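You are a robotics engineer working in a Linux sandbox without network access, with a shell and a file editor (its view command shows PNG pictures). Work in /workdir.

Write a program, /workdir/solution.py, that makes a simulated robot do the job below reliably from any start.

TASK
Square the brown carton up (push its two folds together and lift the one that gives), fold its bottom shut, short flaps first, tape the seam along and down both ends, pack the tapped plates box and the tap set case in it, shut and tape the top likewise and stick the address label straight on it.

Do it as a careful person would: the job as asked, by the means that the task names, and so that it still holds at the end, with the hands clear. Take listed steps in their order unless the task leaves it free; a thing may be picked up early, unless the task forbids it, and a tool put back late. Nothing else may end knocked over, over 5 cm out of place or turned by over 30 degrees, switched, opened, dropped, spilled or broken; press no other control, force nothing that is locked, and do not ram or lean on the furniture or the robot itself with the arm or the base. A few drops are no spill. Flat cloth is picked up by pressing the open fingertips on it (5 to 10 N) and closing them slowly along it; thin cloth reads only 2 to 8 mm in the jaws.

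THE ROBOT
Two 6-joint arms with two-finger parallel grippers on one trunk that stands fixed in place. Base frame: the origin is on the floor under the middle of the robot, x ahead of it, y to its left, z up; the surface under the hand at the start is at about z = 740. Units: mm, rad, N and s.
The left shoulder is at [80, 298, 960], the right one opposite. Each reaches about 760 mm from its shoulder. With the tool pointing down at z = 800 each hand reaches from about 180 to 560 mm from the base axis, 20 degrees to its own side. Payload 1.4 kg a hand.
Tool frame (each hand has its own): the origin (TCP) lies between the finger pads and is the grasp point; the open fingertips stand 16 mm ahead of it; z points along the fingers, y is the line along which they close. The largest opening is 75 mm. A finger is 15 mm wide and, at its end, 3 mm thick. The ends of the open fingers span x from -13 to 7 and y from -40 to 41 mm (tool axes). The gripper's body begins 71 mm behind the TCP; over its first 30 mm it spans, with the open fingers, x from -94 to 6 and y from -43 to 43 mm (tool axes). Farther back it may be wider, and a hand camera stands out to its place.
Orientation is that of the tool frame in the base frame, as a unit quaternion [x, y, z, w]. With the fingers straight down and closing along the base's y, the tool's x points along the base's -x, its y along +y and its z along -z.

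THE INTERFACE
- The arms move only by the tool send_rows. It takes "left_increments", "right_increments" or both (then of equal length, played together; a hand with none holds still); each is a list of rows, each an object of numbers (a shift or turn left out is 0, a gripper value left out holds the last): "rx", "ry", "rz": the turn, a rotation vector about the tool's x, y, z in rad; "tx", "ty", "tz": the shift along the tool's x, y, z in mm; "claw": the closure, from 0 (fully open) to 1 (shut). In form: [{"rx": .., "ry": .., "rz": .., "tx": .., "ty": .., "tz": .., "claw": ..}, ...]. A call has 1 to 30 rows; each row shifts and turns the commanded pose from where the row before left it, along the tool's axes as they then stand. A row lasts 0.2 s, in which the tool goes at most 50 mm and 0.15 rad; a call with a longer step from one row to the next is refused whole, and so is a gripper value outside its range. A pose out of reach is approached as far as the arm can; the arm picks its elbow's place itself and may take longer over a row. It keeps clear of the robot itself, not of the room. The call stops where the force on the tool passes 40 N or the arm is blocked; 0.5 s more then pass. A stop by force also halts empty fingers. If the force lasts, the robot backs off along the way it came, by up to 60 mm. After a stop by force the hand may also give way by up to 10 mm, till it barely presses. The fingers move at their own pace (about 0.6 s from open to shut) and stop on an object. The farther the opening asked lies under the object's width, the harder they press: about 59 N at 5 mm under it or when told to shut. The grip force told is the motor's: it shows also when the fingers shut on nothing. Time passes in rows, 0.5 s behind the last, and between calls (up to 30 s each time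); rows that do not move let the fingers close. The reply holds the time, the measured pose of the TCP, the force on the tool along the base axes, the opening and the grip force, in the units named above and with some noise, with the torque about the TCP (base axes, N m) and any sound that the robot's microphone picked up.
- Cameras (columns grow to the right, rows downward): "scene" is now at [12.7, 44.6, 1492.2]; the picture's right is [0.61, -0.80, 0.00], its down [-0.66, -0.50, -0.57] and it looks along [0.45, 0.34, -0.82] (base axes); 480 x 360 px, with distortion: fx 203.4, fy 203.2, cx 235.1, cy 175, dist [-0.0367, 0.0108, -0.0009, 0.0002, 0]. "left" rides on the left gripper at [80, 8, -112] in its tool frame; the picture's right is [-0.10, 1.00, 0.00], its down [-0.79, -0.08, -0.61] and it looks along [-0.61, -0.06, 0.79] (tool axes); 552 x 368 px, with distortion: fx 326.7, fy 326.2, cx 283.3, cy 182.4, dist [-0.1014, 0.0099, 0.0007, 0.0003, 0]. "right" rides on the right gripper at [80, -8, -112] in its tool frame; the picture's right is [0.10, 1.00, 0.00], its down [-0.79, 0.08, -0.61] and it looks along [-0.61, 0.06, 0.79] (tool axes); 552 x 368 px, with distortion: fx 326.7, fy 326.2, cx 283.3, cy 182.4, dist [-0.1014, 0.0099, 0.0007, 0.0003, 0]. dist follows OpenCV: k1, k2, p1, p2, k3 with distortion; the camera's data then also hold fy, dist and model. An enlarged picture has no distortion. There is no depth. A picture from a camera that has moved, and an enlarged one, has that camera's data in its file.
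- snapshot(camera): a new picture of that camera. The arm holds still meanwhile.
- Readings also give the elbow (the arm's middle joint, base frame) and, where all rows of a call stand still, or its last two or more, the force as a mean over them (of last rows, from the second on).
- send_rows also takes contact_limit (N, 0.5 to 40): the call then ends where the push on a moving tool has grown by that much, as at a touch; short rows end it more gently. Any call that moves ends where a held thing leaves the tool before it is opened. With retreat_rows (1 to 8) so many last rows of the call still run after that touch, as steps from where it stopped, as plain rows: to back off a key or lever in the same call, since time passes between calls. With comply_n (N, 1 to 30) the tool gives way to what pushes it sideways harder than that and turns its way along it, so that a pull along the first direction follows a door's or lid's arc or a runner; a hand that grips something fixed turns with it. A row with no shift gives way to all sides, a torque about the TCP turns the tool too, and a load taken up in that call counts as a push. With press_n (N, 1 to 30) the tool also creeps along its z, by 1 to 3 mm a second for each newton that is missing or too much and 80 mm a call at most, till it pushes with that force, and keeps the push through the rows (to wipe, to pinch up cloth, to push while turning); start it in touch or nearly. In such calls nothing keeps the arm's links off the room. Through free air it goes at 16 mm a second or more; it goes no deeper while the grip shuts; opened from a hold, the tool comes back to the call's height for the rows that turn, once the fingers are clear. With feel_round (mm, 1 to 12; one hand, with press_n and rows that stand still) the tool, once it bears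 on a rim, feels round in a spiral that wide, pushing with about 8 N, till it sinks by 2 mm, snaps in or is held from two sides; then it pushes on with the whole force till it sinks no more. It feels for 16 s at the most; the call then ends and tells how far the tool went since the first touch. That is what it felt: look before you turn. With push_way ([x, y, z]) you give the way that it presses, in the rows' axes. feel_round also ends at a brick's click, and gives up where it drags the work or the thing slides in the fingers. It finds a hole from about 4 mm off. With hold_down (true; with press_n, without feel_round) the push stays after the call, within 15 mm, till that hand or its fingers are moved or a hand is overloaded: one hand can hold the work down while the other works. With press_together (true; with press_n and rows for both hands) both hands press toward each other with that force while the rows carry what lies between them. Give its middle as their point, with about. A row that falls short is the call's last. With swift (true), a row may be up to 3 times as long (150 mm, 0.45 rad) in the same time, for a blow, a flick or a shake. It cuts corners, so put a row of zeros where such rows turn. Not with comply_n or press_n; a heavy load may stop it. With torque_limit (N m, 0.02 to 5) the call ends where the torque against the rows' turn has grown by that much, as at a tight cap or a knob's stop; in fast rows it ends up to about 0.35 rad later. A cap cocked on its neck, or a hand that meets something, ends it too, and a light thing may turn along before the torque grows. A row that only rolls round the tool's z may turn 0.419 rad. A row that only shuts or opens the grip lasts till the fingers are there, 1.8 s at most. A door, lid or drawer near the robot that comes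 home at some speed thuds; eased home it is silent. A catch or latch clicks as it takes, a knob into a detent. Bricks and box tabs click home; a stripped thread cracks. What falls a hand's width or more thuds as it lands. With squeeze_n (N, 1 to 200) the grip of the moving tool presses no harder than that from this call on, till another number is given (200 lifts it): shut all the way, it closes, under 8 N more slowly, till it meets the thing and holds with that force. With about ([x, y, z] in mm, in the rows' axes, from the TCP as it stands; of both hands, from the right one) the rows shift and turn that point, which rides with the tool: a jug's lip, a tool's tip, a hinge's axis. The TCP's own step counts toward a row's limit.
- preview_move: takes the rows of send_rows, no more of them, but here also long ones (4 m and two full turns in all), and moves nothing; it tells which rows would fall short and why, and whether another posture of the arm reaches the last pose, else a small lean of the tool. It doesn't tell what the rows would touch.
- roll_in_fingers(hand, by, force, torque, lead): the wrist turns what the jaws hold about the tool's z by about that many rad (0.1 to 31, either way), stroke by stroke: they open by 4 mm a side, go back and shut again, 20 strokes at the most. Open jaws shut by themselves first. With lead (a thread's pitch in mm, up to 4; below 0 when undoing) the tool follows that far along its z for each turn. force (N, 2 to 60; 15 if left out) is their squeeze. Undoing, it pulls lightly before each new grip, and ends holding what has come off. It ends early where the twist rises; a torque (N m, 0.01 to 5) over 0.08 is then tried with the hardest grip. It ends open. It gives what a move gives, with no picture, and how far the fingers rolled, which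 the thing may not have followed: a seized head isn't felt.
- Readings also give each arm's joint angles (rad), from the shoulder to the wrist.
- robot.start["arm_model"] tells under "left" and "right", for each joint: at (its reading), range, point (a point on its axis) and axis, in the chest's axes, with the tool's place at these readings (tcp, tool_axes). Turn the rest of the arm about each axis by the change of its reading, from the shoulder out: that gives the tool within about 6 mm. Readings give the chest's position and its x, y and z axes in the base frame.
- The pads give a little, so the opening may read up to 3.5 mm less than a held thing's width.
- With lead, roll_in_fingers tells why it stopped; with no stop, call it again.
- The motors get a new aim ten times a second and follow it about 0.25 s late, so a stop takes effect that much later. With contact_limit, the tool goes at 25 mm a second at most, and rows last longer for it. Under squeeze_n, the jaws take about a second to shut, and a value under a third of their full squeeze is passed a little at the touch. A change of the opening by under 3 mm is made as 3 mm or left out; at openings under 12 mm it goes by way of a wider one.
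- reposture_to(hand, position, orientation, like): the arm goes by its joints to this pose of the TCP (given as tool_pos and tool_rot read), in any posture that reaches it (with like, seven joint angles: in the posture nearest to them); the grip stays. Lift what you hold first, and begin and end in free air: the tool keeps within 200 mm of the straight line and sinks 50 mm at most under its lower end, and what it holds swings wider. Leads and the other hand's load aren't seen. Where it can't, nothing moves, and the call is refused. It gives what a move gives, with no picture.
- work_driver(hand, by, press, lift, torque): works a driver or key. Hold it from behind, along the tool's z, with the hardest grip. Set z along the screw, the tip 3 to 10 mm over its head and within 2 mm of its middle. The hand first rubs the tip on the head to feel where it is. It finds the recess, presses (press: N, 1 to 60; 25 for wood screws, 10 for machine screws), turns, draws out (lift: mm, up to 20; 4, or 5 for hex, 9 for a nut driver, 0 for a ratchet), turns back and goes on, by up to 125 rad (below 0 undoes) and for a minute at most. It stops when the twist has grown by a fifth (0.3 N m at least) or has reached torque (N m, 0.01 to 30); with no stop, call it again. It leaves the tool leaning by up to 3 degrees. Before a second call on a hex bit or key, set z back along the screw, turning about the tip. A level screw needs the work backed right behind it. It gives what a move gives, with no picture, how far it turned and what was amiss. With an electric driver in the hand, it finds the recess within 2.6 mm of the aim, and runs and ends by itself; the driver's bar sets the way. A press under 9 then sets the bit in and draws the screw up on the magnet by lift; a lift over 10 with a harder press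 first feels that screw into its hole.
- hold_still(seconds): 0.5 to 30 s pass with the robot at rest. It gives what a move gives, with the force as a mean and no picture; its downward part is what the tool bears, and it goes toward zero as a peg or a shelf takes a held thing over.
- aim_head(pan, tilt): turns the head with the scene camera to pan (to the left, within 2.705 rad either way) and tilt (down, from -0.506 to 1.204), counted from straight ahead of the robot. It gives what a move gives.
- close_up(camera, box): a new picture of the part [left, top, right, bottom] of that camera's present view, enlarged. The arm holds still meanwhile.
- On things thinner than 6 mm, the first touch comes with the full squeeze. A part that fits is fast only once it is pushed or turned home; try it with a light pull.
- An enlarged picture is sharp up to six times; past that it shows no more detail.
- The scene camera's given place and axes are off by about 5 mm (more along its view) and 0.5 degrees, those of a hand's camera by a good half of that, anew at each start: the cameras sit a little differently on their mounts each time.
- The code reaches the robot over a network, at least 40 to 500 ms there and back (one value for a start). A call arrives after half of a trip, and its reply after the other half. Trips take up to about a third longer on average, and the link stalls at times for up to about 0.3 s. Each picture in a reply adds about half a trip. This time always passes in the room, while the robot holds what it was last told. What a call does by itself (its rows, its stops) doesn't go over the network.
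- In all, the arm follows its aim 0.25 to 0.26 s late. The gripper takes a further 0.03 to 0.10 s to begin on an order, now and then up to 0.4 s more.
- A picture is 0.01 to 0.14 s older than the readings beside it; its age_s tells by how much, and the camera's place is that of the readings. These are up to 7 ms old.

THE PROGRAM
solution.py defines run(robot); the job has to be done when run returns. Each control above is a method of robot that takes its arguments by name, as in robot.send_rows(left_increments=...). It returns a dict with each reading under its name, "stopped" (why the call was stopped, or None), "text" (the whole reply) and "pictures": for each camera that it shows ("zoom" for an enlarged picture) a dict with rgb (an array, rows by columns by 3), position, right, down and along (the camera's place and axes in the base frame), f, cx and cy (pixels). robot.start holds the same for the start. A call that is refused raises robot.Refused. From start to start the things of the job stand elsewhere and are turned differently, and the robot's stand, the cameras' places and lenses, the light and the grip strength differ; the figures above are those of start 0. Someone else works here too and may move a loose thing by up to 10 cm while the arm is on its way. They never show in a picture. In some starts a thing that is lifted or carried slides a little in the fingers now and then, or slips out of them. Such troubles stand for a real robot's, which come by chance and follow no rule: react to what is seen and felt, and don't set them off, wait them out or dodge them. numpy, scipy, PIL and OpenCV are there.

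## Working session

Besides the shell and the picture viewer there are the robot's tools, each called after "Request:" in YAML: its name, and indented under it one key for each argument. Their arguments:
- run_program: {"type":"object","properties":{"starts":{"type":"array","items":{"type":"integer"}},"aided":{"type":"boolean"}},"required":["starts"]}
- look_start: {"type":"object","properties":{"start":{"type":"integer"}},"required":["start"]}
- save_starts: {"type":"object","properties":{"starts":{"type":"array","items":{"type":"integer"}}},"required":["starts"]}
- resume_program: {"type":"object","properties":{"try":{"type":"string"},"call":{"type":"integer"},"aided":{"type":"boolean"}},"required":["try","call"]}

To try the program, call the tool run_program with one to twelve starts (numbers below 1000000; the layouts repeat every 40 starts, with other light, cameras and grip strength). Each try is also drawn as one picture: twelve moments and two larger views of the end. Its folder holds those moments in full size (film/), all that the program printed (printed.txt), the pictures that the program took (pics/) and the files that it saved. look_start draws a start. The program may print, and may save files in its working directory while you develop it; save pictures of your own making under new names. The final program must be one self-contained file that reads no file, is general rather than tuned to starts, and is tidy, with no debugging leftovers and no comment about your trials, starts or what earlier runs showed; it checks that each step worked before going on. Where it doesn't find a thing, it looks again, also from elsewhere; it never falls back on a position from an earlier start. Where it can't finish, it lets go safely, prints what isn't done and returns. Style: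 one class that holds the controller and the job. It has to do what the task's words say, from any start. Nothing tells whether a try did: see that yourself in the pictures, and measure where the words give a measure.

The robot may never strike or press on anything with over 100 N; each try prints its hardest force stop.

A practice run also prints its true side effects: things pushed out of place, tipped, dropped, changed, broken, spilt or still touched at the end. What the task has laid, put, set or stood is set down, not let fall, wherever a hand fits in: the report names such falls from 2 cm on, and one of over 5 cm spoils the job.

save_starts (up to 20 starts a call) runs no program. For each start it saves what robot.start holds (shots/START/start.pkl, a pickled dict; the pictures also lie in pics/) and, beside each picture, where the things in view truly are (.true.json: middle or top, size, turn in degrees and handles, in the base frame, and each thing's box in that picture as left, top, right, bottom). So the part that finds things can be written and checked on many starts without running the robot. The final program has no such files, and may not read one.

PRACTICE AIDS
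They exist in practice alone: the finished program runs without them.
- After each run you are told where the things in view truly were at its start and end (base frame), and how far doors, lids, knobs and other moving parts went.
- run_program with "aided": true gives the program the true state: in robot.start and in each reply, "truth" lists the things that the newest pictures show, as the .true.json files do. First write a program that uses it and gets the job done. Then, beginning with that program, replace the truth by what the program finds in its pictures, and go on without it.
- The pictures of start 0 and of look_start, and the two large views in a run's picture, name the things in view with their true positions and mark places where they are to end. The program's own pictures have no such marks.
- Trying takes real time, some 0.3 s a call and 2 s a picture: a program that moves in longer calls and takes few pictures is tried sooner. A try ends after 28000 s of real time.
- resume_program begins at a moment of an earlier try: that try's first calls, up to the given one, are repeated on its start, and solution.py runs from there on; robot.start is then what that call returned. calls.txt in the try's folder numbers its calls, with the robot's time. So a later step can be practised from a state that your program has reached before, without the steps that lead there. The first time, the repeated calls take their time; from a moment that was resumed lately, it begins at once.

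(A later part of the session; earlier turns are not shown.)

```bash
cd /workdir && cat prog/30_motion.py prog/40_look.py prog/50_handling.py
```

```text
class Packer:
    """Drives the robot through the job."""

    def __init__(self, robot):
        self.robot = robot
        self.readings = dict(robot.start)
        self.heard = ''
        self.random = np.random.default_rng(0)
        self.errors = {part: np.zeros(6) for part in USUAL_ERRORS}
        self.sent = {hand: self.read_pose(hand) for hand in SIDE}
        self.things = {}  # the state of each thing that stands on the table
        self.held = {}  # for a hand, the name of what it holds and the tool's pose in that thing's frame
        self.lifted = {}  # for a hand, its pose just after it took that thing up
        self.pan = self.scene = self.grey = self.drawings = None
        self.gun_home = None

    # Readings and rows. All poses are true ones; only read_pose and sent are in the motors' terms.

    def call(self, control, **arguments):
        reply = getattr(self.robot, control)(**arguments)
        self.readings.update(reply)
        self.heard += str(reply.get('heard') or '')
        return reply

    def read_pose(self, hand):
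        rot = Rotation.from_quat(self.readings[hand + '_tool_rot']).as_matrix()
        return pose(self.readings[hand + '_tool_pos'], rot)

    def opening(self, hand):
        return self.readings[hand + '_opening']

    def tool(self, hand):
        return true_tool(hand, ik(hand, self.read_pose(hand)), self.errors)

    def aim(self, hand):
        return true_tool(hand, ik(hand, self.sent[hand]), self.errors)

    def motors(self, hand, T):
        """The motors' readings at which the tool has a pose."""
        q = ik(hand, inv(stand(hand, self.errors)) @ T) - np.radians(self.errors[hand + ' joints'])
        return q + sag(hand, q)

    def slack(self, hand, T):
        """How many degrees the nearest joint is from its end at a pose."""
        q = ik(hand, inv(stand(hand, self.errors)) @ T) - np.radians(self.errors[hand + ' joints'])
        return np.degrees(min((q - JOINT_LOW).min(), (JOINT_HIGH - q).min(), q[2] - FOREARM_BEND - 0.2)) - 1

    def play(self, paths, openings=None, **options):
        """Sends each hand through its poses, one a row."""
        for first in range(0, max(map(len, paths.values())), 30):
            arguments, sent = {}, dict(self.sent)
            for hand, path in paths.items():
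                rows = arguments[hand + '_increments'] = []
                for T in path[first:first + 30]:
                    goal = fk(hand, self.motors(hand, T))
                    step = inv(sent[hand]) @ goal
                    rows.append(dict(zip(('rx', 'ry', 'rz', 'tx', 'ty', 'tz'), np.r_[rotvec(step), step[:3, 3]].tolist())))
                    if openings and hand in openings:
                        rows[-1]['claw'] = float(np.clip(1 - openings[hand] / 75, 0, 1))
                    sent[hand] = goal
            reply = self.call('send_rows', **arguments, **options)
            self.sent = sent
            if reply['stopped'] or 'out of reach' in reply['text']:
                self.sent.update({hand: self.read_pose(hand) for hand in (SIDE if reply['stopped'] else paths)})
                raise RuntimeError(reply['stopped'] or 'a pose was out of reach')

    def move(self, goals, speed=150, openings=None, **options):
        """Takes the hands in step along straight lines, each to a pose or through a list of them."""
        goals = {hand: goal if isinstance(goal, list) else [goal] for hand, goal in goals.items()}
        paths = {hand: [self.aim(hand)] for hand in goals}
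        for leg in range(max(map(len, goals.values()))):
            ends = {hand: (paths[hand][-1], goal[min(leg, len(goal) - 1)]) for hand, goal in goals.items()}
            steps = [inv(A) @ B for A, B in ends.values()]
            count = 1 + int(max(max(norm(D[:3, 3]) / (0.2 * speed), norm(rotvec(D)) / 0.12) for D in steps))
            for hand, (A, B) in ends.items():
                paths[hand] += [between(A, B, (row + 1) / count) for row in range(count)]
        self.play({hand: path[1:] for hand, path in paths.items()}, openings, **options)

    def push_on(self, goals, **options):
        """Like move, but the joints keep the tension that they have, so a hand under load gets there."""
        most = vec(0.02, 0.025, 0.025, 0.22, 0.22, 0.15)
        tensed = {}
        for hand, goal in goals.items():
            tension = np.clip(ik(hand, self.aim(hand)) - ik(hand, self.tool(hand)), -most, most)
            tensed[hand] = [fk(hand, ik(hand, T) + tension) for T in (goal if isinstance(goal, list) else [goal])]
        self.move(tensed, **options)

    def relax(self, *hands):
        self.move({hand: self.tool(hand) for hand in hands}, speed=80)

    def grip(self, hand, opening, squeeze=200):
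        self.play({hand: [self.aim(hand)] * 6}, {hand: opening}, squeeze_n=squeeze)
        return self.opening(hand)

    def wait(self, seconds):
        self.call('hold_still', seconds=seconds)

    # Ways through free air

    def obstacles(self, *but):
        return ROBOT + sum((bulk(name, state) for name, state in self.things.items() if name not in but), [])

    def balls(self, hand, T=None, opening=None):
        q = ik(hand, self.tool(hand) if T is None else T)
        balls = arm_balls(hand, q, self.opening(hand) if opening is None else opening)
        return np.vstack([balls, self.load(hand, q)])

    def load(self, hand, q):
        if hand not in self.held:
            return np.zeros((0, 4))
        name, grip = self.held[hand]
        return np.pad(at(fk(hand, q) @ inv(grip), LOADS[name]), ((0, 0), (0, 1)))

    def room(self, hand, poses, opening, solid):
        """How well a hand gets through poses: its least gap from a solid, cut where a joint nears its end."""
        slack = min(self.slack(hand, T) for T in poses)
        if slack < 0:
            return slack - 100
        return min(2 * slack, min(gap(self.balls(hand, T, opening), solid) for T in poses))

    def routes(self, hand, goal, opening):
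        """Yields lists of joint angles that lead a hand to a pose past all that is known, by few and short detours."""
        solid, other = self.obstacles() + TABLE_TOP, self.balls(OTHER[hand])

        def clearance(q):
            balls = np.vstack([arm_balls(hand, q, opening), self.load(hand, q)])
            return min(gap(balls, solid), (cdist(balls[:, :3], other[:, :3]) - balls[:, 3:] - other[:, 3]).min() - 20)

        def free(a, b):
            for q in np.linspace(a, b, 2 + int(abs(b - a) @ reach / 20)):
                if clearance(q) < min(22, *(near - 3 + abs(q - end) @ reach / 12 for end, near in ends)):
                    return False
            return True

        reach = vec(400, 400, 330, 240, 180, 100)
        start, end = ik(hand, self.aim(hand)), ik(hand, goal)
        ends = [(start, clearance(start)), (end, clearance(end))]
        if free(start, end):
            yield [start, end]
            return
        trees = [[start]], [[end]]
        for attempt in range(1500):
            grown, met = trees[attempt % 2], trees[1 - attempt % 2]
            way = grown[int(len(grown) * self.random.random() ** 3)]
            via = way[-1] + self.random.normal(0, self.random.uniform(20, 130) / reach)
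            via = np.clip(via, np.maximum(JOINT_LOW + 0.15, (-1.3, -0.4, 0.7, -2, -1.3, -3)), JOINT_HIGH - 0.2)
            if np.allclose(ik(hand, fk(hand, via)), via) and clearance(via) > 22 and free(way[-1], via):
                grown.append(way + [via])
                for rest in met[:1] + sorted(met[1:], key=lambda w: abs(w[-1] - via) @ reach)[:2]:
                    if free(via, rest[-1]):
                        yield (grown[-1] + rest[::-1])[::-1 if attempt % 2 else 1]

    def travel(self, hand, goal, opening=None):
        """Takes a hand through free air to a pose. A load is kept low and over the table."""
        def risk(way):
            line = np.array([self.load(hand, q)[:, :3].mean(0) for a, b in zip(way, way[1:]) for q in np.linspace(a, b, 8)])
            x, y, z = line[1:].T
            return norm(np.diff(line, axis=0)) @ (z - TABLE + 3 * np.maximum(np.maximum(340 - x, -340 - y), 0))

        ways = self.routes(hand, goal, max(self.opening(hand), opening or 0))
        way = min(itertools.islice(ways, 8), key=risk, default=None) if hand in self.held else next(ways, None)
        if way is None:
            raise RuntimeError(f'the {hand} hand finds no free way')
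        path = []
        for a, b in zip(way, way[1:]):
            fine = [fk(hand, q) for q in np.linspace(a, b, 21)]
            steps = [inv(A) @ B for A, B in zip(fine, fine[1:])]
            count = 1 + int(20 * max(max(norm(D[:3, 3]) / 42, norm(rotvec(D)) / 0.13) for D in steps))
            path += [fk(hand, q) for q in np.linspace(a, b, count + 1)]
        self.play({hand: path}, None if opening is None else {hand: opening})

    def stand_clear(self, *hands):
        """Takes the hands out of the scene camera's view; one with a load waits low over where it took it."""
        for hand in hands or SIDE:
            goal = self.lifted[hand] if hand in self.held else fk(hand, vec(0.75 * SIDE[hand], -0.05, 1.75, 1.2, 0, 0))
            if norm(goal[:3, 3] - self.aim(hand)[:3, 3]) > 30:
                self.travel(hand, goal)


    # Looking

    def picture(self, camera, box=None):
        """A new picture, with the camera's true pose and the part that the arms hide."""
        if box:
            shot = self.call('close_up', camera=camera, box=box)['pictures']['zoom']
        else:
            shot = self.call('snapshot', camera=camera)['pictures'][camera]
        given = pose(shot['position'], np.column_stack([shot['right'], shot['down'], shot['along']]))
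        picture = {'rgb': np.asarray(shot['rgb']), 'given': given, 'pose': given @ nudge(self.errors[camera + ' camera']),
                   'focus': vec(shot['f'], shot.get('fy', shot['f'])), 'middle': vec(shot['cx'], shot['cy']),
                   'dist': shot.get('dist', np.zeros(5))}
        if camera == 'scene':
            return dict(picture, hidden=discs(picture, np.vstack([self.balls(hand) for hand in SIDE]), 16))
        picture['pose'] = self.tool(camera) @ inv(self.read_pose(camera)) @ picture['pose']
        hidden = np.zeros(picture['rgb'].shape[:2], np.uint8)
        for finger in np.split(self.balls(camera)[:2 * len(FINGER), :3], 2):
            outline = project(picture, finger[:, None] + 2 * CORNERS).reshape(-1, 2)
            cv2.fillConvexPoly(hidden, cv2.convexHull(np.int32(outline)), 1)
        return dict(picture, hidden=(hidden > 0) | silhouette(picture, placed(self.tool(camera), RAIL)))

    def view(self, points, margin=40):
        """An enlarged picture of the scene camera that holds the points."""
        pixels = project(self.scene, np.reshape(points, (-1, 1, 3)) + CORNERS * (margin, margin, 0)).reshape(-1, 2)
        size = vec(*self.scene['rgb'].shape[1::-1])
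        half = size / 2 * np.clip((np.ptp(pixels, axis=0) / size).max(), 1 / 6, 1)
        middle = np.clip((pixels.min(0) + pixels.max(0)) / 2, half, size - half)
        return self.picture('scene', np.r_[middle - half, middle + half].round().astype(int).tolist())

    def spot(self, name, picture, middle, span, freedom=()):
        """A thing's state from a picture, within a span round the middle, and how well it fits."""
        alike = sum((bulk(other, self.things[other]) for other in SOUGHT[name][2] if other in self.things), [])
        hidden = picture['hidden'] | silhouette(picture, alike)
        if name == 'carton':
            hidden |= discs(picture, self.drawings, 4)
        picture = dict(picture, hidden=hidden)
        solid = shape(name, np.r_[0, 0, 0, middle[3:]])
        if name in ('leaflet', 'label', 'tapped plates box'):
            state, fit = find_bright(picture, solid[0], middle, span)
            return state, fit + 0.25
        mask = colour_mask(picture, name, self.grey)
        guesses = [np.r_[find_coloured(picture, mask, solid, middle[:3], span), middle[3:]]] + [middle] * int(span[0] < 30)
        return max((fit_outline(picture, mask, lambda state: shape(name, state), guess, np.r_[30, 30, 15, freedom])
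                    for guess in guesses), key=lambda pair: pair[1])

    def overview(self):
        return self.view([(220, -500, TABLE), (220, 520, TABLE), (760, 0, 1020)], 10)

    def find(self, name, forms=None, freedom=()):
        """Seeks a thing where it should be, then all over the table and from several turns of the head."""
        def closely(*states):
            picture = self.view(corners(shape(name, states[0])))
            return [self.spot(name, picture, state, (20, 20, 10), freedom) for state in states]

        self.stand_clear()
        middle, span, _ = SOUGHT[name]
        forms = forms or [self.things.get(name, middle)[3:]]
        found = closely(*(np.r_[self.things[name][:3], rest] for rest in forms)) if name in self.things else [(None, 0)]
        for pan, enough in ((0, 0.88), (0.3, 0.7), (-0.3, 0.7)):
            if max(fit for _, fit in found) > enough:
                break
            self.turn_head(pan)
            overview = self.overview()
            for rest, side in itertools.product(forms, (-0.5, 0.5)):
                sector = np.r_[middle[:3] + UP * span * side, rest]
                found += closely(self.spot(name, overview, sector, vec(1, 1, 0.5) * span)[0])
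        self.turn_head(0)
        state, fit = max(found, key=lambda pair: pair[1])
        if fit < 0.7:
            raise RuntimeError(f'the {name} is not to be seen')
        self.things[name] = state
        return state

    def still_there(self, name, camera='scene'):
        """Whether a thing is where it was last seen. A hand's camera also sharpens that place."""
        before = self.things[name]
        picture = self.view(corners(shape(name, before))) if camera == 'scene' else self.picture(camera)
        state, fit = self.spot(name, picture, before, (12, 12, 8))
        if fit < 0.75 or norm((state - before)[:3] * (1, 1, 1.5)) > 10:
            return False
        if camera != 'scene':
            self.things[name] = state
        return True

    def approach(self, name, plan, opening, camera='scene'):
        """Takes hands to the poses that a plan gives for a thing's state, and anew if it is moved meanwhile.
        Where it cannot be told with the hands there, a second clear look at the same place decides."""
        confirmed = False
        for _ in range(4):
            state = self.things[name]
            for hand, T in plan(state).items():
                self.travel(hand, eased(hand, T), opening)
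            if self.still_there(name, camera) or confirmed:
                return self.things[name]
            confirmed = norm((self.find(name) - state)[:3]) < 5
        raise RuntimeError(f'the {name} does not stay where it is seen')

    def turn_head(self, pan):
        if pan != self.pan:
            self.call('aim_head', pan=pan, tilt=0.95)
            self.pan, self.scene = pan, self.picture('scene')

    def survey(self):
        self.turn_head(0)
        self.stand_clear()
        overview = self.overview()
        self.grey = table_colour(overview)
        leaflet = shape('leaflet', self.find('leaflet'))
        brown = np.argwhere(colour_mask(overview, 'carton', self.grey) & silhouette(overview, leaflet))[:, ::-1]
        self.drawings = np.pad(on_plane(overview, brown, leaflet[0][0]), ((0, 0), (0, 1)))
        for name in list(SOUGHT)[1:]:
            self.find(name)

    def outlooks(self, hand, plane, count):
        """Poses from which a hand's camera sees the middle of a plane, each unlike the others."""
        solid, poses = self.obstacles() + TABLE_TOP, []
        for _ in range(1000):
            eye = self.random.uniform((200, -100, 880), (560, 420, 1160)) * (1, SIDE[hand], 1)
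            sight = unit(plane[:3, 3] - eye)
            T = tip_pose(eye, axes(sight, AHEAD) @ rz(self.random.uniform(0, 360)) @ ry(24), CAMERA)
            if (sight @ plane[:3, 2] < -0.55 and 150 < norm(plane[:3, 3] - eye) < 480 and self.slack(hand, T) > 10
                    and gap(self.balls(hand, T, 75), solid) > 55):
                poses.append(T)
        if len(poses) <= count:
            return poses
        joints = np.array([ik(hand, T) for T in poses]) * (2, 2, 2, 1.5, 1.5, 0.7)
        chosen = [np.argmax(norm(joints - joints.mean(0)))]
        while len(chosen) < count:
            chosen.append(np.argmax(cdist(joints, joints[chosen]).min(1)))
        return [poses[k] for k in chosen]

    def views_from(self, hand, T, sheets):
        """What a hand's camera sees of the printed sheets from a pose."""
        self.travel(hand, T, 75)
        self.wait(0.5)
        picture, read = self.picture(hand), self.read_pose(hand)
        rounds = ((3, 36), (1.5, 8), (1, 5)) if len(sheets) == 1 else ((1.2, 16), (0.8, 5))
        seen = {name: pixels for name, sheet in sheets.items() if (pixels := sighting(sheet, picture, rounds))}
        return [{'hand': hand, 'joints': ik(hand, read), 'seen': seen,
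                 'picture': dict(picture, pose=inv(read) @ picture['given'])}] if seen else []

    def calibrate(self):
        """Finds the errors of the arms and the cameras' mounts from printed things that all the cameras see."""
        self.survey()
        sheets, views = {}, []
        for tour in ({'leaflet': 7}, {'label': 4, 'tap set case': 4}):
            for name in tour:
                B, half = shape(name, self.things[name])[0]
                sheets[name] = self.view(corners([(B, half)]), 15), B @ pose(UP * half[2]), half - 8
            for hand in SIDE:
                poses = [T for name, count in tour.items() for T in self.outlooks(hand, sheets[name][1], count)]
                for T in sorted(poses, key=lambda T: ik(hand, T)[5]):
                    views += self.views_from(hand, T, sheets)
                self.stand_clear(hand)
            self.errors = adjustment(sheets, views)
            self.survey()

    # Picking and placing

    def pick(self, hand, name, grips):
        """Lifts a thing by the handiest of some grips."""
        width = GRIP_WIDTH[name]
        opening = min(width + 30, 72)

        def handiest(state):
            return max(grips, key=lambda grip: self.grip_room(hand, name, state, grip))

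        def above(state):
            return {hand: shifted(frame(name, state) @ handiest(state) @ pose((30, 0, 0)), UP * 80)}

        for _ in range(3):
            grip = handiest(self.approach(name, above, 75, hand))
            F = frame(name, self.things[name])
            self.move({hand: [shifted(F @ grip, UP * 45), F @ grip]}, 90, {hand: opening})
            if width / 2 < self.grip(hand, 0, 200 if name == 'gun' else 22) < width + 3:
                self.held[hand] = name, grip
                state = self.things.pop(name)
                self.lifted[hand] = self.holding(hand, shifted(F, UP * 35))
                self.move({hand: self.lifted[hand]}, 90)
                return state
            self.grip(hand, opening)
            self.move({hand: shifted(F @ grip, UP * 60)})
            self.find(name)
        raise RuntimeError(f'the {name} cannot be gripped')

    def grip_room(self, hand, name, state, grip):
        T = frame(name, state) @ grip
        return min(self.room(hand, [T, shifted(T, UP * 55)], GRIP_WIDTH[name] + 20, self.obstacles(name)), 16)

    def holding(self, hand, F, force=(0, 0, 0)):
        """The command that puts the frame of what a hand holds at F, pushing there with a force."""
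        name, grip = self.held[hand]
        weight = (at(F, GUN_MIDDLE), UP * GUN_WEIGHT) if name == 'gun' else (F[:3, 3], UP * ITEM_WEIGHT)
        return loaded(hand, F @ grip, weight, (F[:3, 3], vec(*force)))

    def put(self, hand, state):
        """Sets what a hand holds down on the table."""
        name = self.held[hand][0]
        F = frame(name, state)
        self.travel(hand, self.holding(hand, shifted(F, UP * 35)))
        self.move({hand: self.holding(hand, shifted(F, UP * 10))}, 90)
        self.move({hand: F @ self.held[hand][1]}, 30)
        self.grip(hand, self.opening(hand) + 20)
        del self.held[hand]
        self.things[name] = state
        self.move({hand: shifted(self.aim(hand), UP * 55)})

    def parking_place(self, name, zone):
        """A place at the left for the item in the left hand, clear of a zone of balls."""
        others = self.obstacles()

        def merit(state):
            solid = shape(name, state)
            return min(gap(zone, solid) - 30, gap(balls_of(solid), others) - 30,
                       self.grip_room(L, name, state, self.held[L][1])) - abs(state[1]) / 200

        return max((vec(x, y, yaw) for y in range(300, 541, 40) for x in (360, 400, 440) for yaw in (0, 180)), key=merit)

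    def park(self, name, zone):
        self.pick(L, name, [item_grip(name, end, offset, pitch) for offset in (0, 20, -20)
                            for pitch in (0, 15, -15, 30) for end in (0, 180)])
        self.put(L, self.parking_place(name, zone))
```

```bash
cd /workdir && cat prog/60_carton.py prog/70_tape.py
```

```text
    # Squaring the carton

    def work_spot(self):
        """The carton's place where each hand reaches two flaps and the gun runs from end to end."""
        return vec(np.clip(self.things['leaflet'][0] - 180, 388, 405), -35, 57)

    def squaring_zone(self, state):
        """Balls where the carton and the hands will be while it is squared at a place."""
        overfolded = np.r_[at(on_table(state), LEFT * 120)[:2], state[2], form(90, -45)]
        holds = fold_holds(state, radius=158, back=15)
        return np.vstack([balls_of(carton_solid(state) + carton_solid(overfolded), 40)]
                         + [arm_balls(hand, ik(hand, T), 0) for hand, T in holds.items()])

    def squaring_room(self, state):
        slack = min(self.slack(hand, T) for angle in (0, 130) for hand, T in fold_holds(state, angle).items())
        return min(gap(self.squaring_zone(state), self.obstacles('carton', *ITEMS)), 6 * slack, state[0] - 350, 30)

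    def make_room(self):
        """Parks the items that are in the way and slides the flat carton to where it can be squared."""
        work = balls_of([(on_table(self.work_spot()), vec(120, 150, 20))], 30)
        for leeway in range(12, 52, 5):
            for name in ('carton', 'gun', *ITEMS):
                self.find(name)
            state = self.things['carton']
            spot = max((np.r_[x, y, facing(x, y + 70)[2], state[3:]] for x in (380, 395, 410) for y in range(-150, 11, 20)),
                       key=lambda spot: self.squaring_room(spot) - norm(spot[:2] - (400, -60)) / 25)
            zone = np.vstack([work, self.squaring_zone(spot)]
                             + [balls_of(carton_solid(place), 30) + (0, 0, 0, 15) for place in np.linspace(state, spot, 4)])
            in_the_way = [name for name in ITEMS if gap(zone, shape(name, self.things[name])) < 18]
            if in_the_way:
                self.park(in_the_way[-1], zone)
            elif norm((spot - state)[:3] * (1, 1, 2)) > leeway:
                self.slide(spot)
            else:
                return
        raise RuntimeError('there is no room to square the carton')

    def table_level(self, hand):
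        """How high the readings put the table under a fingertip that presses on it. The links give a little."""
        return at(self.tool(hand), TIP)[2] - TABLE + 0.2 * self.readings[hand + '_wrist_force'][2]

    def slide(self, spot):
        def room(station):
            holds = edge_holds(self.things['carton'], station, 10, 0)
            return min(min(self.room(hand, [T], 0, self.obstacles('carton')), T[0, 3] - 295, 15)
                       for hand, T in holds.items())

        station = max((0, -30, 30, -60, 60, -90, 90), key=room)
        state = self.approach('carton', lambda state: edge_holds(state, station, 10, 40), 0)
        self.move(edge_holds(state, station, 10, -3), 50)
        levels = [self.table_level(hand) + 3 for hand in SIDE]
        self.move(edge_holds(state, station, 8, levels), 50)
        self.move(together([edge_holds(place, station, -6, levels) for place in np.linspace(state, spot, 8)]), 50)
        self.move(together([edge_holds(spot, station, 12, heights) for heights in (levels, 40)]), 80)

    def square(self):
        """Pushes the folds together and lifts the right one. Then pushes the wall under it so far past square
        that it springs back to it."""
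        for height in (3, 2, 4, 2.5, 1, 3.5, 5):
            shear = self.find('carton', [self.things['carton'][3:], form(90, 88), form(90, 40)], (0, 30))[SHEAR]
            if shear < 15:
                return
            flat = shear > 78
            if flat:
                self.make_room()
            begin = 0 if flat else max(70 - shear, 4)
            state = self.approach('carton', lambda state: fold_holds(state, begin, 160, 15, 30), 0)
            self.move({L: [fold_holds(state, back=3, height=6)[L], fold_holds(state, height=-6)[L]],
                       R: fold_holds(state, begin, 155, height=-3)[R]}, 40)
            if flat:
                self.lift_fold(state, self.table_level(R) + height)
            else:
                self.move({R: [fold_holds(state, angle)[R] for angle in np.linspace(begin, 134, 20)]}, 60)
                self.wait(8)
                self.move({R: [fold_holds(state, angle)[R] for angle in range(134, 55, -8)]}, 100)
            self.move({L: fold_holds(state, back=35, height=30)[L], R: fold_holds(state, 45, 175)[R]})
            after = 65 if flat else 0
            middle = at(on_table(state), LEFT * HALF_WIDTH * (sin(state[SHEAR]) - sin(after)))
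            self.things['carton'] = np.r_[middle[:2], state[2], form(90, after)]
        raise RuntimeError('the carton does not come square')

    def lift_fold(self, state, height):
        """Lifts the flat carton's right fold by a fingertip at the height between its two layers, and pushes
        harder until they part."""
        def span():
            return norm(at(self.tool(L), TIP) - at(self.tool(R), TIP))

        self.move({R: fold_holds(state, 0, 152, height=height)[R]}, 30)
        self.push_on({R: fold_holds(state, 0, 148, height=height)[R]}, speed=30)
        self.move({R: [fold_squeeze(state, height, tilt, 7 if tilt else 4) for tilt in (0, 3, 10, 16, 22)]}, 40)
        for force in range(10, 29, 3):
            before = span()
            self.move({R: fold_squeeze(state, height, 22, force)}, 15)
            if span() < before - 10:
                break
        way = (68, 139), (78, 138), (88, 138), (74, 140), (60, 141), (45, 145), (35, 165)
        self.move({R: [fold_holds(state, *polar, height=height)[R] for polar in way]}, 40)

    # Turning the carton

    def face_robot(self):
        """Slides the carton by its end walls to where there is room to turn it over."""
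        def room(place):
            grips = wall_grip(at(on_table(place), (-60, 0, HALF_WIDTH)), place[2], -40, 35)
            return min(*(self.room(hand, [T], 0, self.obstacles('carton')) for hand, T in grips.items()), 10)

        def pinch(place, spare=0, force=0):
            return wall_pinch(at(on_table(place), UP * height), place[2], spare, force)

        for _ in range(4):
            state = self.things['carton']
            spot = max((facing(x, y) for x in (390, 370) for y in (0, -20, 20, -40, 40)), key=room)
            if (abs(state[2] - facing(*state[:2])[2]) < 3.5 and norm((state[:2] - spot[:2]) / (35, 70)) < 1
                    and room(state) > room(spot) - 3):
                return
            height = carton_frame(state)[2, 3] - TABLE
            state = self.approach('carton', lambda state: pinch(state, 35), 0)
            self.move(pinch(state, 6), 80)
            self.move(together([pinch(place, 0, 3.5) for place in np.linspace(state[:3], spot, 8)]), 40)
            self.move(pinch(spot, 35), 50)
            state[:3] = spot
            self.find('carton', freedom=(0, 10))
        raise RuntimeError('the carton does not come to face the robot')

    def tip_over(self, point, after):
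        """Lifts the carton by a point (across, height) of its end walls near the robot, so that it swings a quarter
        turn under that point, and sets it down in the form after."""
        def grip(across, height, roll, spare=0, force=0, place=None):
            place = state if place is None else place
            return wall_grip(at(on_table(place), (across, 0, height)), place[2], roll, spare, force)

        self.face_robot()
        state = self.approach('carton', lambda state: grip(*point, -40, 35, place=state), 0)
        before = state[3:]
        if abs(state[SHEAR]) > 4 and state[ROLL]:
            high = L if state[SHEAR] < 0 else R
            self.move(together([grip(*point, -40, spare) | {high: grip(-30, 125, -40, spare)[high]}
                                for spare in (35, -1, -1, 6)]), 40)
        top = 12 + norm(at(inv(on_table(state)), corners(carton_solid(state)))[..., ::2] - point).max()
        level = carton_frame(np.r_[state[:3], after])[2, 3] - TABLE - point[0]
        self.move(grip(*point, -40, 5), 60)
        self.move(grip(*point, -40, 0, 5), 30)
        self.move(together([grip(point[0] / 2, top, -40, 0, 5), grip(0, top, -33, 0, 5)]), 40)
        self.move(grip(0, level - 3, -33, 0, 5), 25)
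        self.move(grip(0, level - 3, -33, 35), 40)
        self.find('carton', [after, before], (0, 10))

    def stand_up(self):
        """Stands the open carton with its bottom, which lay toward the robot, up."""
        for _ in range(4):
            if not self.things['carton'][ROLL]:
                return
            self.tip_over((-60, HALF_WIDTH), form())
        raise RuntimeError('the carton does not stand up')

    def turn_upright(self):
        """Turns the carton from its flaps onto a side, and from there onto its taped bottom."""
        for _ in range(6):
            state = self.things['carton']
            if state[LOWER][0]:
                return
            if state[ROLL]:
                self.tip_over((-60, HALF_WIDTH), form(lower=90))
            else:
                self.tip_over((-55, 106), form(90, upper=90))
        raise RuntimeError('the carton does not turn over')

    def pinch_flaps(self, *hands):
        """Grips the standing carton by the short flaps on the hands' sides."""
        for _ in range(3):
            state = self.approach('carton', lambda state: short_pinches(state, hands, 95), 60)
            self.move(short_pinches(state, hands, 25), 100)
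            if min([self.grip(hand, 0) for hand in hands]) > 1:
                return state
            self.leave_flaps(*hands)
            self.find('carton', freedom=(0, 10))
        raise RuntimeError("the carton's flap cannot be gripped")

    def leave_flaps(self, *hands):
        self.relax(*hands)
        for hand in hands:
            self.grip(hand, 60)
        self.move(short_pinches(self.things['carton'], hands, 95))

    def carry_to_work(self, *hands):
        """Takes the carton by its short flaps to the work spot. With both hands, it is square there."""
        state = self.pinch_flaps(*hands)
        goal = np.r_[self.work_spot(), 0, state[SHEAR] * (len(hands) == 1), state[SHEAR + 1:]]
        way = [short_pinches(place, hands, 33) for place in np.linspace(state, goal, 8)]
        self.move(together(way + [short_pinches(goal, hands, 25)]), 70)
        self.things['carton'] = goal

    def settle(self):
        for _ in range(4):
            if norm((self.things['carton'][:3] - self.work_spot()) / (15, 15, 5)) < 1:
                return
            self.carry_to_work(R)
            self.leave_flaps(R)
            self.find('carton', freedom=(0, 10))
        raise RuntimeError('the carton does not come to the work spot')

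    # Folding

    def crease_short(self):
        """Folds the right short flap so far into the carton that it springs back to level."""
        self.carry_to_work(L, R)
        self.leave_flaps(R)
        H = hinge(self.things['carton'], RIGHT_SHORT)

        def push(angle, opening=60, effort=1):
            force = effort * np.interp(angle, (0, 15, 50, 90), (0, 6, 6, 4))
            return on_flap(R, H, angle, opening, np.interp(angle, (0, 40, 90, 130), (0, 20, 15, 0)), 24, force)

        self.travel(R, push(-25), 60)
        self.move({R: [push(angle) for angle in range(-20, 111, 5)]}, 100)
        for angle, opening in ((125, 49), (140, 37), (150, 28)):
            self.move({R: [push(angle, opening)] * 3}, 60, {R: opening})
        self.wait(8)
        self.move({R: [push(angle, effort=0) for angle in range(140, 50, -10)] + [flap_pinch(R, H, 95)]}, 80, {R: 60})
        self.leave_flaps(L)
        self.things['carton'][UPPER][RIGHT_SHORT] = 92

    def fold(self, hand, H, push, goal=90):
        """Folds a flap down in strokes, by the poses that push gives for its angles, while the other hand
        keeps the carton where it is."""
        other, angle = OTHER[hand], 5
        hold, tip = self.tool(other), at(inv(push(0)), flap_point(H, 0)[0])
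        for _ in range(14):
            self.push_on({hand: push(angle), other: hold}, speed=100)
            drift = (at(self.tool(other), TIP) - at(hold, TIP)) * (1, 1, 0)
            out, _, up = at(inv(H), at(self.tool(hand), tip) - drift)
            reached = bearing((up, -out)) + 2
            if reached > goal - 5:
                return
            angle = np.clip(reached + 22, angle, goal)
        raise RuntimeError('a flap does not go down')

    def fold_rest(self):
        """Sweeps the left short flap down and folds the long ones over it."""
        def ready(state, out=60, spare=25):
            point = at(carton_frame(state), (22, 0, SHORT_HINGE - 13))
            return {L: astride(hinge(state, LEFT_SHORT) @ pose((out, -22, 0)), 0, 70),
                    R: wall_pinch(point, state[2], spare)[R]}

        self.find('carton')
        self.grip(L, 70)
        self.grip(R, 0)
        state = self.approach('carton', ready, None)
        short = hinge(state, LEFT_SHORT) @ pose(LEFT * -22)
        near, far = (shifted(hinge(state, flap), rz(state[2]) @ LEFT * 30) for flap in (NEAR_LONG, FAR_LONG))
        self.move(ready(state, 20, 0), 60)
        self.fold(L, short, lambda angle: astride(short, angle, 70), 97)
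        self.push_on({L: [astride(short @ pose(LEFT * -10), 95, 44)] * 4}, openings={L: 44})
        self.move({R: ready(state)[R]}, 60)
        state[UPPER][LEFT_SHORT] = 92
        self.travel(R, on_flap(R, near, -20), 70)
        self.fold(R, near, lambda angle: on_flap(R, near, angle))
        self.relax(L)
        self.move({L: [flap_pinch(L, far, 85), flap_pinch(L, far, 85, 60), on_flap(L, far, -20, lean=30)]}, 100, {L: 70})
        self.fold(L, far, lambda angle: on_flap(L, far, angle, lean=30))
        self.wait(8)
        self.move({L: [on_flap(L, far, angle, lean=30) for angle in range(85, 0, -10)],
                   R: [on_flap(R, near, angle) for angle in range(85, 0, -10)]})
        state[UPPER][:2] = LONG_REST

    # Taping

    def gun_rest(self):
        """A place for the gun beside the work, turned so that the hand can take it either way round."""
        others = self.obstacles('gun', 'carton') + [(on_table(self.work_spot()), vec(170, 130, 100))]

        def merit(state):
            return min(gap(balls_of(bulk('gun', state), 40), others) - 15,
                       *(self.slack(R, shifted(gun_frame(state) @ grip, UP * height))
                         for grip in (TAPING_GRIP, *CARRYING_GRIPS) for height in (0, 80)))

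        return max((vec(x, y, yaw) for x in (400, 430, 460) for y in (-330, -355, -380) for yaw in range(30, 81, 10)),
                   key=merit)

    def take_gun(self):
        """Takes the gun for taping. The wrist cannot turn that far as the gun lies at first, so it is laid anew."""
        if self.grip_room(R, 'gun', self.find('gun'), TAPING_GRIP) < 12:
            state = self.pick(R, 'gun', CARRYING_GRIPS)
            if self.gun_home is None:
                self.gun_home = state
            self.put(R, self.gun_rest())
        self.pick(R, 'gun', [TAPING_GRIP])

    def return_gun(self):
        if self.gun_home is not None:
            self.pick(R, 'gun', CARRYING_GRIPS)
            self.put(R, self.gun_home)

    def run_tape(self):
        """Rolls the tape up one end of the carton, along the seam and down the other end, and cuts it."""
        def gun(along, height, slope, ahead=0, down=0):
            return self.holding(R, gun_on(state, along, height, slope), rz(state[2]) @ (0, ahead, -down))

        def roll(*stations, speed=30):
            """Gives how far along the seam and how high the roller has got."""
            self.heard = ''
            self.move({R: [gun(*station) for station in stations]}, speed)
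            return (inv(lid(state)) @ self.tool(R) @ inv(self.held[R][1]))[1:3, 3]

        wall = HALF_LENGTH + CARD / 2 + ROLLER
        state = self.approach('carton', lambda state: {L: seam_hold(state, 65)}, 50)
        self.move({L: [seam_hold(state, 66 * cos(state[UPPER][0]), 2), seam_hold(state, 2, 14)]}, 40)
        self.push_on({L: seam_hold(state, 0)}, speed=40)
        self.travel(R, gun(-wall - 20, 0, 96))
        roll((-wall - 20, -58, 96), speed=80)
        roll((-wall, -58, 96, 5.5))
        roll((-wall, -10, 96, 5.5))
        lag = -88 - roll((-wall, 0, 96, 1), (-wall, 32, 96), (-88, 32, 95))[0]
        _, level = roll((lag - 88, 32, 95), (lag - 88, ROLLER, 95), (lag - 92, ROLLER, 95, 0, 8))
        if level < -3:
            raise RuntimeError('the roller does not get onto the carton')
        roll((lag - 45, level, 95, 0, 6.5))
        self.move({L: [seam_hold(state, 0), shifted(seam_hold(state, 45), rz(state[2]) @ LEFT * 40)]}, 80)
        self.travel(L, side_hold(state, 35), 24)
        self.move({L: [side_hold(state, 0), side_hold(state, 0, 20)]}, 40)
        lag = 85 - roll((0, level, 85, 0, 6.5), (50, level, 65, 0, 6.5), (85, level, 54, 0, 6.5))[0]
        roll((lag + 104, level, 47, 0, 6.5), (lag + 112, level - 2, 45, 0, 3))
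        for out in (12, 22, 32):
            if roll((wall + out, level - 8, 43), (wall + out, level - 28, 43))[1] < level - 15:
                break
        else:
            raise RuntimeError("the roller does not get over the carton's edge")
        face = roll((wall, level - 28, 43, -2))[0]
        end = 2 * level - 95 - roll((face, level - 27, 43, -5.5))[1]
        roll((face, end, 43, -5.5), speed=20)
        for slope in (50, 58, 66, 74):
            roll((face, end, slope, -3))
            if 'snap' in self.heard:
                break
        roll((wall + 35, -58, 55), (wall + 35, 45, 55), speed=80)
        self.move({L: [side_hold(state, 0), side_hold(state, 35)]}, 60)
        state[UPPER] = 90
        self.stand_clear(L)

    def tape(self):
        for _ in range(3):
            if self.taped():
                return
            self.take_gun()
            self.run_tape()
            self.put(R, self.gun_rest())
        raise RuntimeError('the tape has a gap')

    def taped(self):
        """Whether tape lies along the whole seam and down both ends. A hand's camera looks at the far end."""
        lower = self.things['carton'][LOWER]
        state = self.find('carton', [form(upper=(fold, fold, 90, 90), lower=lower) for fold in (LONG_REST, 90)])
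        top = lid(state)
        near, far = (at(top, [(0, end * 104, -depth) for depth in (12, 30, 48)]) for end in (1, -1))
        seam = at(top, [(0, along, 0) for along in range(-90, 91, 15)])
        if not tape_shows(self.view(corners(carton_solid(state))), self.grey, np.r_[near, seam], top[:3, 0]):
            return False
        self.travel(R, end_outlook(state), 75)
        return tape_shows(self.picture(R), self.grey, far, top[:3, 0])
```

```bash
cd /workdir && cat prog/80_pack.py prog/85_label.py prog/90_job.py; for s in 11 12 13 14; do echo == $s; find runs/079_start$s -name notes.txt | xargs cat | grep -v '^key\|^Trouble' | cut -c1-220; done
```

```text
    # Packing

    def packed(self, name):
        """Whether the scene camera sees an item at its place in the carton."""
        state = self.find('carton')
        picture = self.view(corners(carton_solid(state)))
        red, _, blue = channels(picture, self.grey)
        share = (red - blue < 0.25)[silhouette(picture, [(in_carton(state, name), ITEMS[name] / 2)], -8)].mean()
        return share > 0.3

    def pack(self, name):
        grips = [item_grip(name, end, 15) for end in (0, 180)]
        state = self.find(name)
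        if max(self.grip_room(L, name, state, grip) for grip in grips) < 8:
            self.park(name, balls_of(carton_solid(self.things['carton'])))
        self.pick(L, name, grips)
        self.held[L] = name, grips[0]
        state = self.approach('carton', lambda state: {L: self.holding(L, in_carton(state, name, 180))}, None)
        way = [eased(L, self.holding(L, in_carton(state, name, lift))) for lift in (180, 150, 120, 80, 20)]
        self.move({L: way}, 80)
        self.move({L: in_carton(state, name) @ grips[0]}, 25)
        self.grip(L, self.opening(L) + 8)
        del self.held[L]
        self.move({L: way[::-1]}, 80)
        if not self.packed(name):
            raise RuntimeError(f'the {name} is not in the carton')

    # Labelling

    def take_label(self):
        def handiest(state):
            def room(pitch):
                poses = [frame('label', state) @ pose(by) @ label_grip(pitch) for by in ((0, 0, 0), (-30, 0, 8))]
                return min(self.room(L, poses, 30, self.obstacles('label') + TABLE_TOP), 12)

            return label_grip(max(range(14, 51, 4), key=room))

        def near(state, *by):
            return frame('label', state) @ pose(by) @ handiest(state)

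        self.find('label')
        state = self.approach('label', lambda state: {L: near(state, -30, 0, 8)}, 30)
        self.move({L: near(state, 0, 0, 0)}, 40)
        self.grip(L, 0)
        self.move({L: [near(state, -back, 0, up) for back, up in ((10, 4), (30, 18), (55, 50), (70, 100))]}, 40)
        self.held[L], self.lifted[L] = ('label', label_grip(-14)), self.aim(L)

    def stick_label(self):
        """Lays the label down from its far edge on, and holds it there while the fingers draw out from under it."""
        state = self.approach('carton', lambda state: {L: shifted(laying(state, 40), UP * 25)}, None)
        self.move({L: [laying(state, angle) for angle in range(40, -1, -8)]}, 30)
        self.travel(R, dabbing(state, -5, height=35), 0)
        self.move({R: dabbing(state, -5, force=7)}, 30)
        del self.held[L]
        self.move({L: [laying(state, 3)] * 4}, 30, {L: 14})
        self.move({L: [laying(state, 3, 35), laying(state, 30, 50)]}, 30)
        self.move({R: dabbing(state, -5, height=40)}, 80)

    def press_label(self):
        self.find('carton')
        state = self.approach('carton', lambda state: {R: dabbing(state, 0, height=40)}, 0)
        self.move({R: [dabbing(state, along, across, *dab) for across in (0, -25, 25)
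                       for along in (10, 29, 48, -10, -29, -48) for dab in ((12, 0), (0, 8), (0, 8), (0, 8), (12, 0))]}, 60)
        self.move({R: dabbing(state, -48, 25, 40)}, 80)
        place = label_place(self.find('carton'))
        middle = np.r_[place[:2, 3], bearing(place[:, 0])]
        seen, fit = find_bright(self.view(corners([(place, LABEL / 2)])), (pose(UP * place[2, 3]), LABEL / 2),
                                middle, (30, 30, 25))
        if fit < 0.45 or abs(seen[2] - middle[2]) > 6:
            raise RuntimeError('the label is not straight on the carton')

    def label(self):
        self.find('carton')
        self.take_label()
        self.stick_label()

    # The job

    def let_go(self):
        """Draws the hands out of a step that has gone wrong, and sets down what they still hold."""
        for hand in (R, L):
            name = self.held.get(hand, [None])[0]
            if name in GRIP_WIDTH and self.opening(hand) < GRIP_WIDTH[name] - 10:
                del self.held[hand]
            self.relax(hand)
            if hand not in self.held:
                self.grip(hand, self.opening(hand) + 8)
        for hand in (R, L):
            way = [eased(hand, shifted(self.aim(hand), UP * 20))]
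            while len(way) < 10 and gap(self.balls(hand, way[-1]), self.obstacles()[len(ROBOT):] + TABLE_TOP) < 20:
                way.append(eased(hand, shifted(way[-1], UP * 20)))
            self.move({hand: way}, 60)
            self.stand_clear(hand)
        for hand, (name, _) in list(self.held.items()):
            if name == 'gun':
                self.put(hand, self.gun_rest())
            elif name in ITEMS:
                self.put(hand, self.parking_place(name, balls_of(carton_solid(self.things['carton']))))

    def attempt(self, step):
        """Whether a step works within a few tries."""
        for _ in range(3):
            try:
                step()
                return True
            except (RuntimeError, self.robot.Refused) as trouble:
                print(f'Trouble: {trouble}')
            try:
                self.let_go()
            except (RuntimeError, self.robot.Refused) as trouble:
                print(f'Trouble while letting go: {trouble}')
        return False

    def steps(self):
        return [('find the things', self.calibrate),
                ('square the carton', self.square),
                ('stand it bottom up', self.stand_up),
                ('move it to the work spot', self.settle),
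                ('fold the first bottom flap', self.crease_short),
                ('fold the other bottom flaps', self.fold_rest),
                ('tape the bottom', self.tape),
                ('turn the carton upright', self.turn_upright),
                ('move it back to the work spot', self.settle),
                *((f'pack the {name}', lambda name=name: self.pack(name)) for name in ITEMS),
                ('fold the first top flap', self.crease_short),
                ('fold the other top flaps', self.fold_rest),
                ('tape the top', self.tape),
                ('put the tape gun back', self.return_gun),
                ('stick the label on', self.label),
                ('press the label down', self.press_label)]

    def work(self):
        steps = self.steps()
        while steps and self.attempt(steps[0][1]):
            del steps[0]
        print('Not done: ' + '; '.join(task for task, _ in steps) if steps else 'The carton is packed, taped and labelled.')


def run(robot):
    Packer(robot).work()
== 11
label [-12.5   4.7  -0.2] gun [-12.3   9.6   1. ] carton [-12.3   5.    0.3] tap se [-12.3   5.5  -0.3] tapped [-12.1   5.   -0. ] 
  there? gun right True [ 8.1  5.4 -0.9] 0.86 pic 113
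  there? carton scene True [-2.6 -0.1 -1.2] 0.83 pic 118
  there? carton scene True [-0.4 -0.2  0.1] 0.83 pic 129
  there? carton scene True [-0.2 -0.4  0.1] 0.81 pic 136
  there? carton scene True [ 0.1 -0.5 -0.3] 0.79 pic 148
  there? carton scene True [-0.3 -0.3 -0.2] 0.82 pic 155
  #499 turn_upright:1372 [407.   -3.5 787. ] yaw -1 tilt 90 wall []  STALE
  there? carton scene True [-0.1 -0.1  0.1] 0.81 pic 167
  there? carton scene True [-0.3 -0.1 -0.1] 0.83 pic 174
  there? carton scene True [-0.8  0.1  0.3] 0.82 pic 181
  there? carton scene True [-0.3 -0.1 -0.1] 0.83 pic 188
  there? carton scene True [-0.  -0.3 -0.1] 0.84 pic 195
  there? carton scene True [0.1 0.8 0.4] 0.80 pic 229
calls 822 pics 237 cpu 106
== 12
label [-7.   7.2  1. ] gun [1.7 8.2 1.7] carton [-2.6  4.9  0.9] tap se [-7.8  4.7  0.6] tapped [-8.   1.4  0.5] 
  #157 ['park', 'pick', 'move']  ['left hand out of reach, approached as far as the arm can: row 2 (row 2: joint 6 at its end (1 is at the shoulder); short by 3.0 mm and 0.105 rad)']
  #157 square:1271 make_room:1237 park:1203 pick:1157 move:881 play:869 [ 447.5 -122.5  746.5] yaw -7 tilt 0 wall [2.0] 
  there? tap se left True [1.5 5.2 0.3] 0.98 pic 83
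  there? gun right False [ 9.8  5.9 -0.5] 0.96 pic 115
  #350 ['tape', 'run_tape', 'travel'] stopped in row 7 (right hand): the held thing left the tool; the commanded pose is now the measured one []
  #350 tape:1551 run_tape:1515 travel:974 play:869 [421.5 -48.  856. ] yaw 58 tilt 90 wall [87.7] [89, 89, 90, 93]
  there? tap se left True [ 0.3  5.1 -0.2] 0.99 pic 143
  #557 ['tape', 'run_tape', 'travel'] stopped in row 20 (right hand): the held thing left the tool; the commanded pose is now the measured one []
  #557 tape:1551 run_tape:1515 travel:974 play:869 [406. -43. 787.] yaw 52 tilt 90 wall [87.9] [90, 90, 90, 96]
  #571 ['pick', 'approach', 'travel']  ['right hand out of reach, approached as far as the arm can: row 23 (row 23: joint 6 at its end (1 is at the shoulder); short by 17.0 mm and 0.122 rad)']
  #571 tape:1550 take_gun:1489 pick:1155 approach:1075 travel:974 play:869 [406.5 -43.  787. ] yaw 52 tilt 90 wall [87.9] [53, 53, 88, 96] STALE
  #582 ['pick', 'approach', 'travel']  ['right hand out of reach, approached as far as the arm can: row 23 (row 23: joint 6 at its end (1 is at the shoulder); short by 16.0 mm and 0.105 rad)']
  #582 tape:1550 take_gun:1489 pick:1155 approach:1075 travel:974 play:869 [406.5 -43.  787. ] yaw 52 tilt 90 wall [87.9] [53, 53, 88, 96] STALE
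calls 595 pics 170 cpu 70
== 13
label [-11.6   8.2   1. ] gun [-1.5 11.3  1.9] carton [-5.   5.6  1. ] tap se [-10.5   6.5   0.7] tapped [-10.1   4.7   1.3] 
  #142 ['park', 'pick', 'move'] stopped in row 6 (left hand): the force on the tool passed its limit at 43 N (the readings are from after the  []
  #142 square:1271 make_room:1237 park:1203 pick:1157 move:881 play:869 [ 431.  -142.   746.5] yaw 5 tilt 0 wall [2.0] 
  #228 ['logged', 'square', 'move'] stopped in row 3 (left hand): the force on the tool passed its limit at 46 N (the readings are from after the  []
  #228 square:1274 move:881 play:869 [412.  -19.5 746.5] yaw 2 tilt 0 wall [2.0] 
  #307 ['square', 'approach', 'travel'] stopped in row 12 (left hand): the force on the tool passed its limit at 52 N (the readings are from after the []
  #307 square:1273 approach:1075 travel:974 play:869 [413.5 -11.  746.5] yaw 0 tilt 0 wall [2.0] 
calls 319 pics 136 cpu 43
== 14
label [-9.6  7.4  0.7] gun [-2.7 10.   1.3] carton [-5.2  5.7  0.6] tap se [-8.5  6.4  0.6] tapped [-9.7  4.5  0.3] 
  there? gun right True [ 4.3  3.1 -0.9] 0.95 pic 109
  #419 turn_upright:1369 tip_over:1338 face_robot:1328 find:1053 [363.  -2. 787.] yaw -3 tilt 90 wall []  STALE
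  there? carton scene True [ 6.  -0.2 -0.8] 0.84 pic 134
  there? carton scene True [0.5 0.3 0.3] 0.80 pic 136
  there? carton scene False [ 0.1 -0.1  0.1] 0.72 pic 138
  there? carton scene False [ 0.8  0.3 -0.6] 0.72 pic 143
  there? carton scene True [-0.3 -0.4  0.2] 0.82 pic 148
  there? carton scene True [0.2 0.7 0.5] 0.81 pic 155
calls 745 pics 201 cpu 93
```

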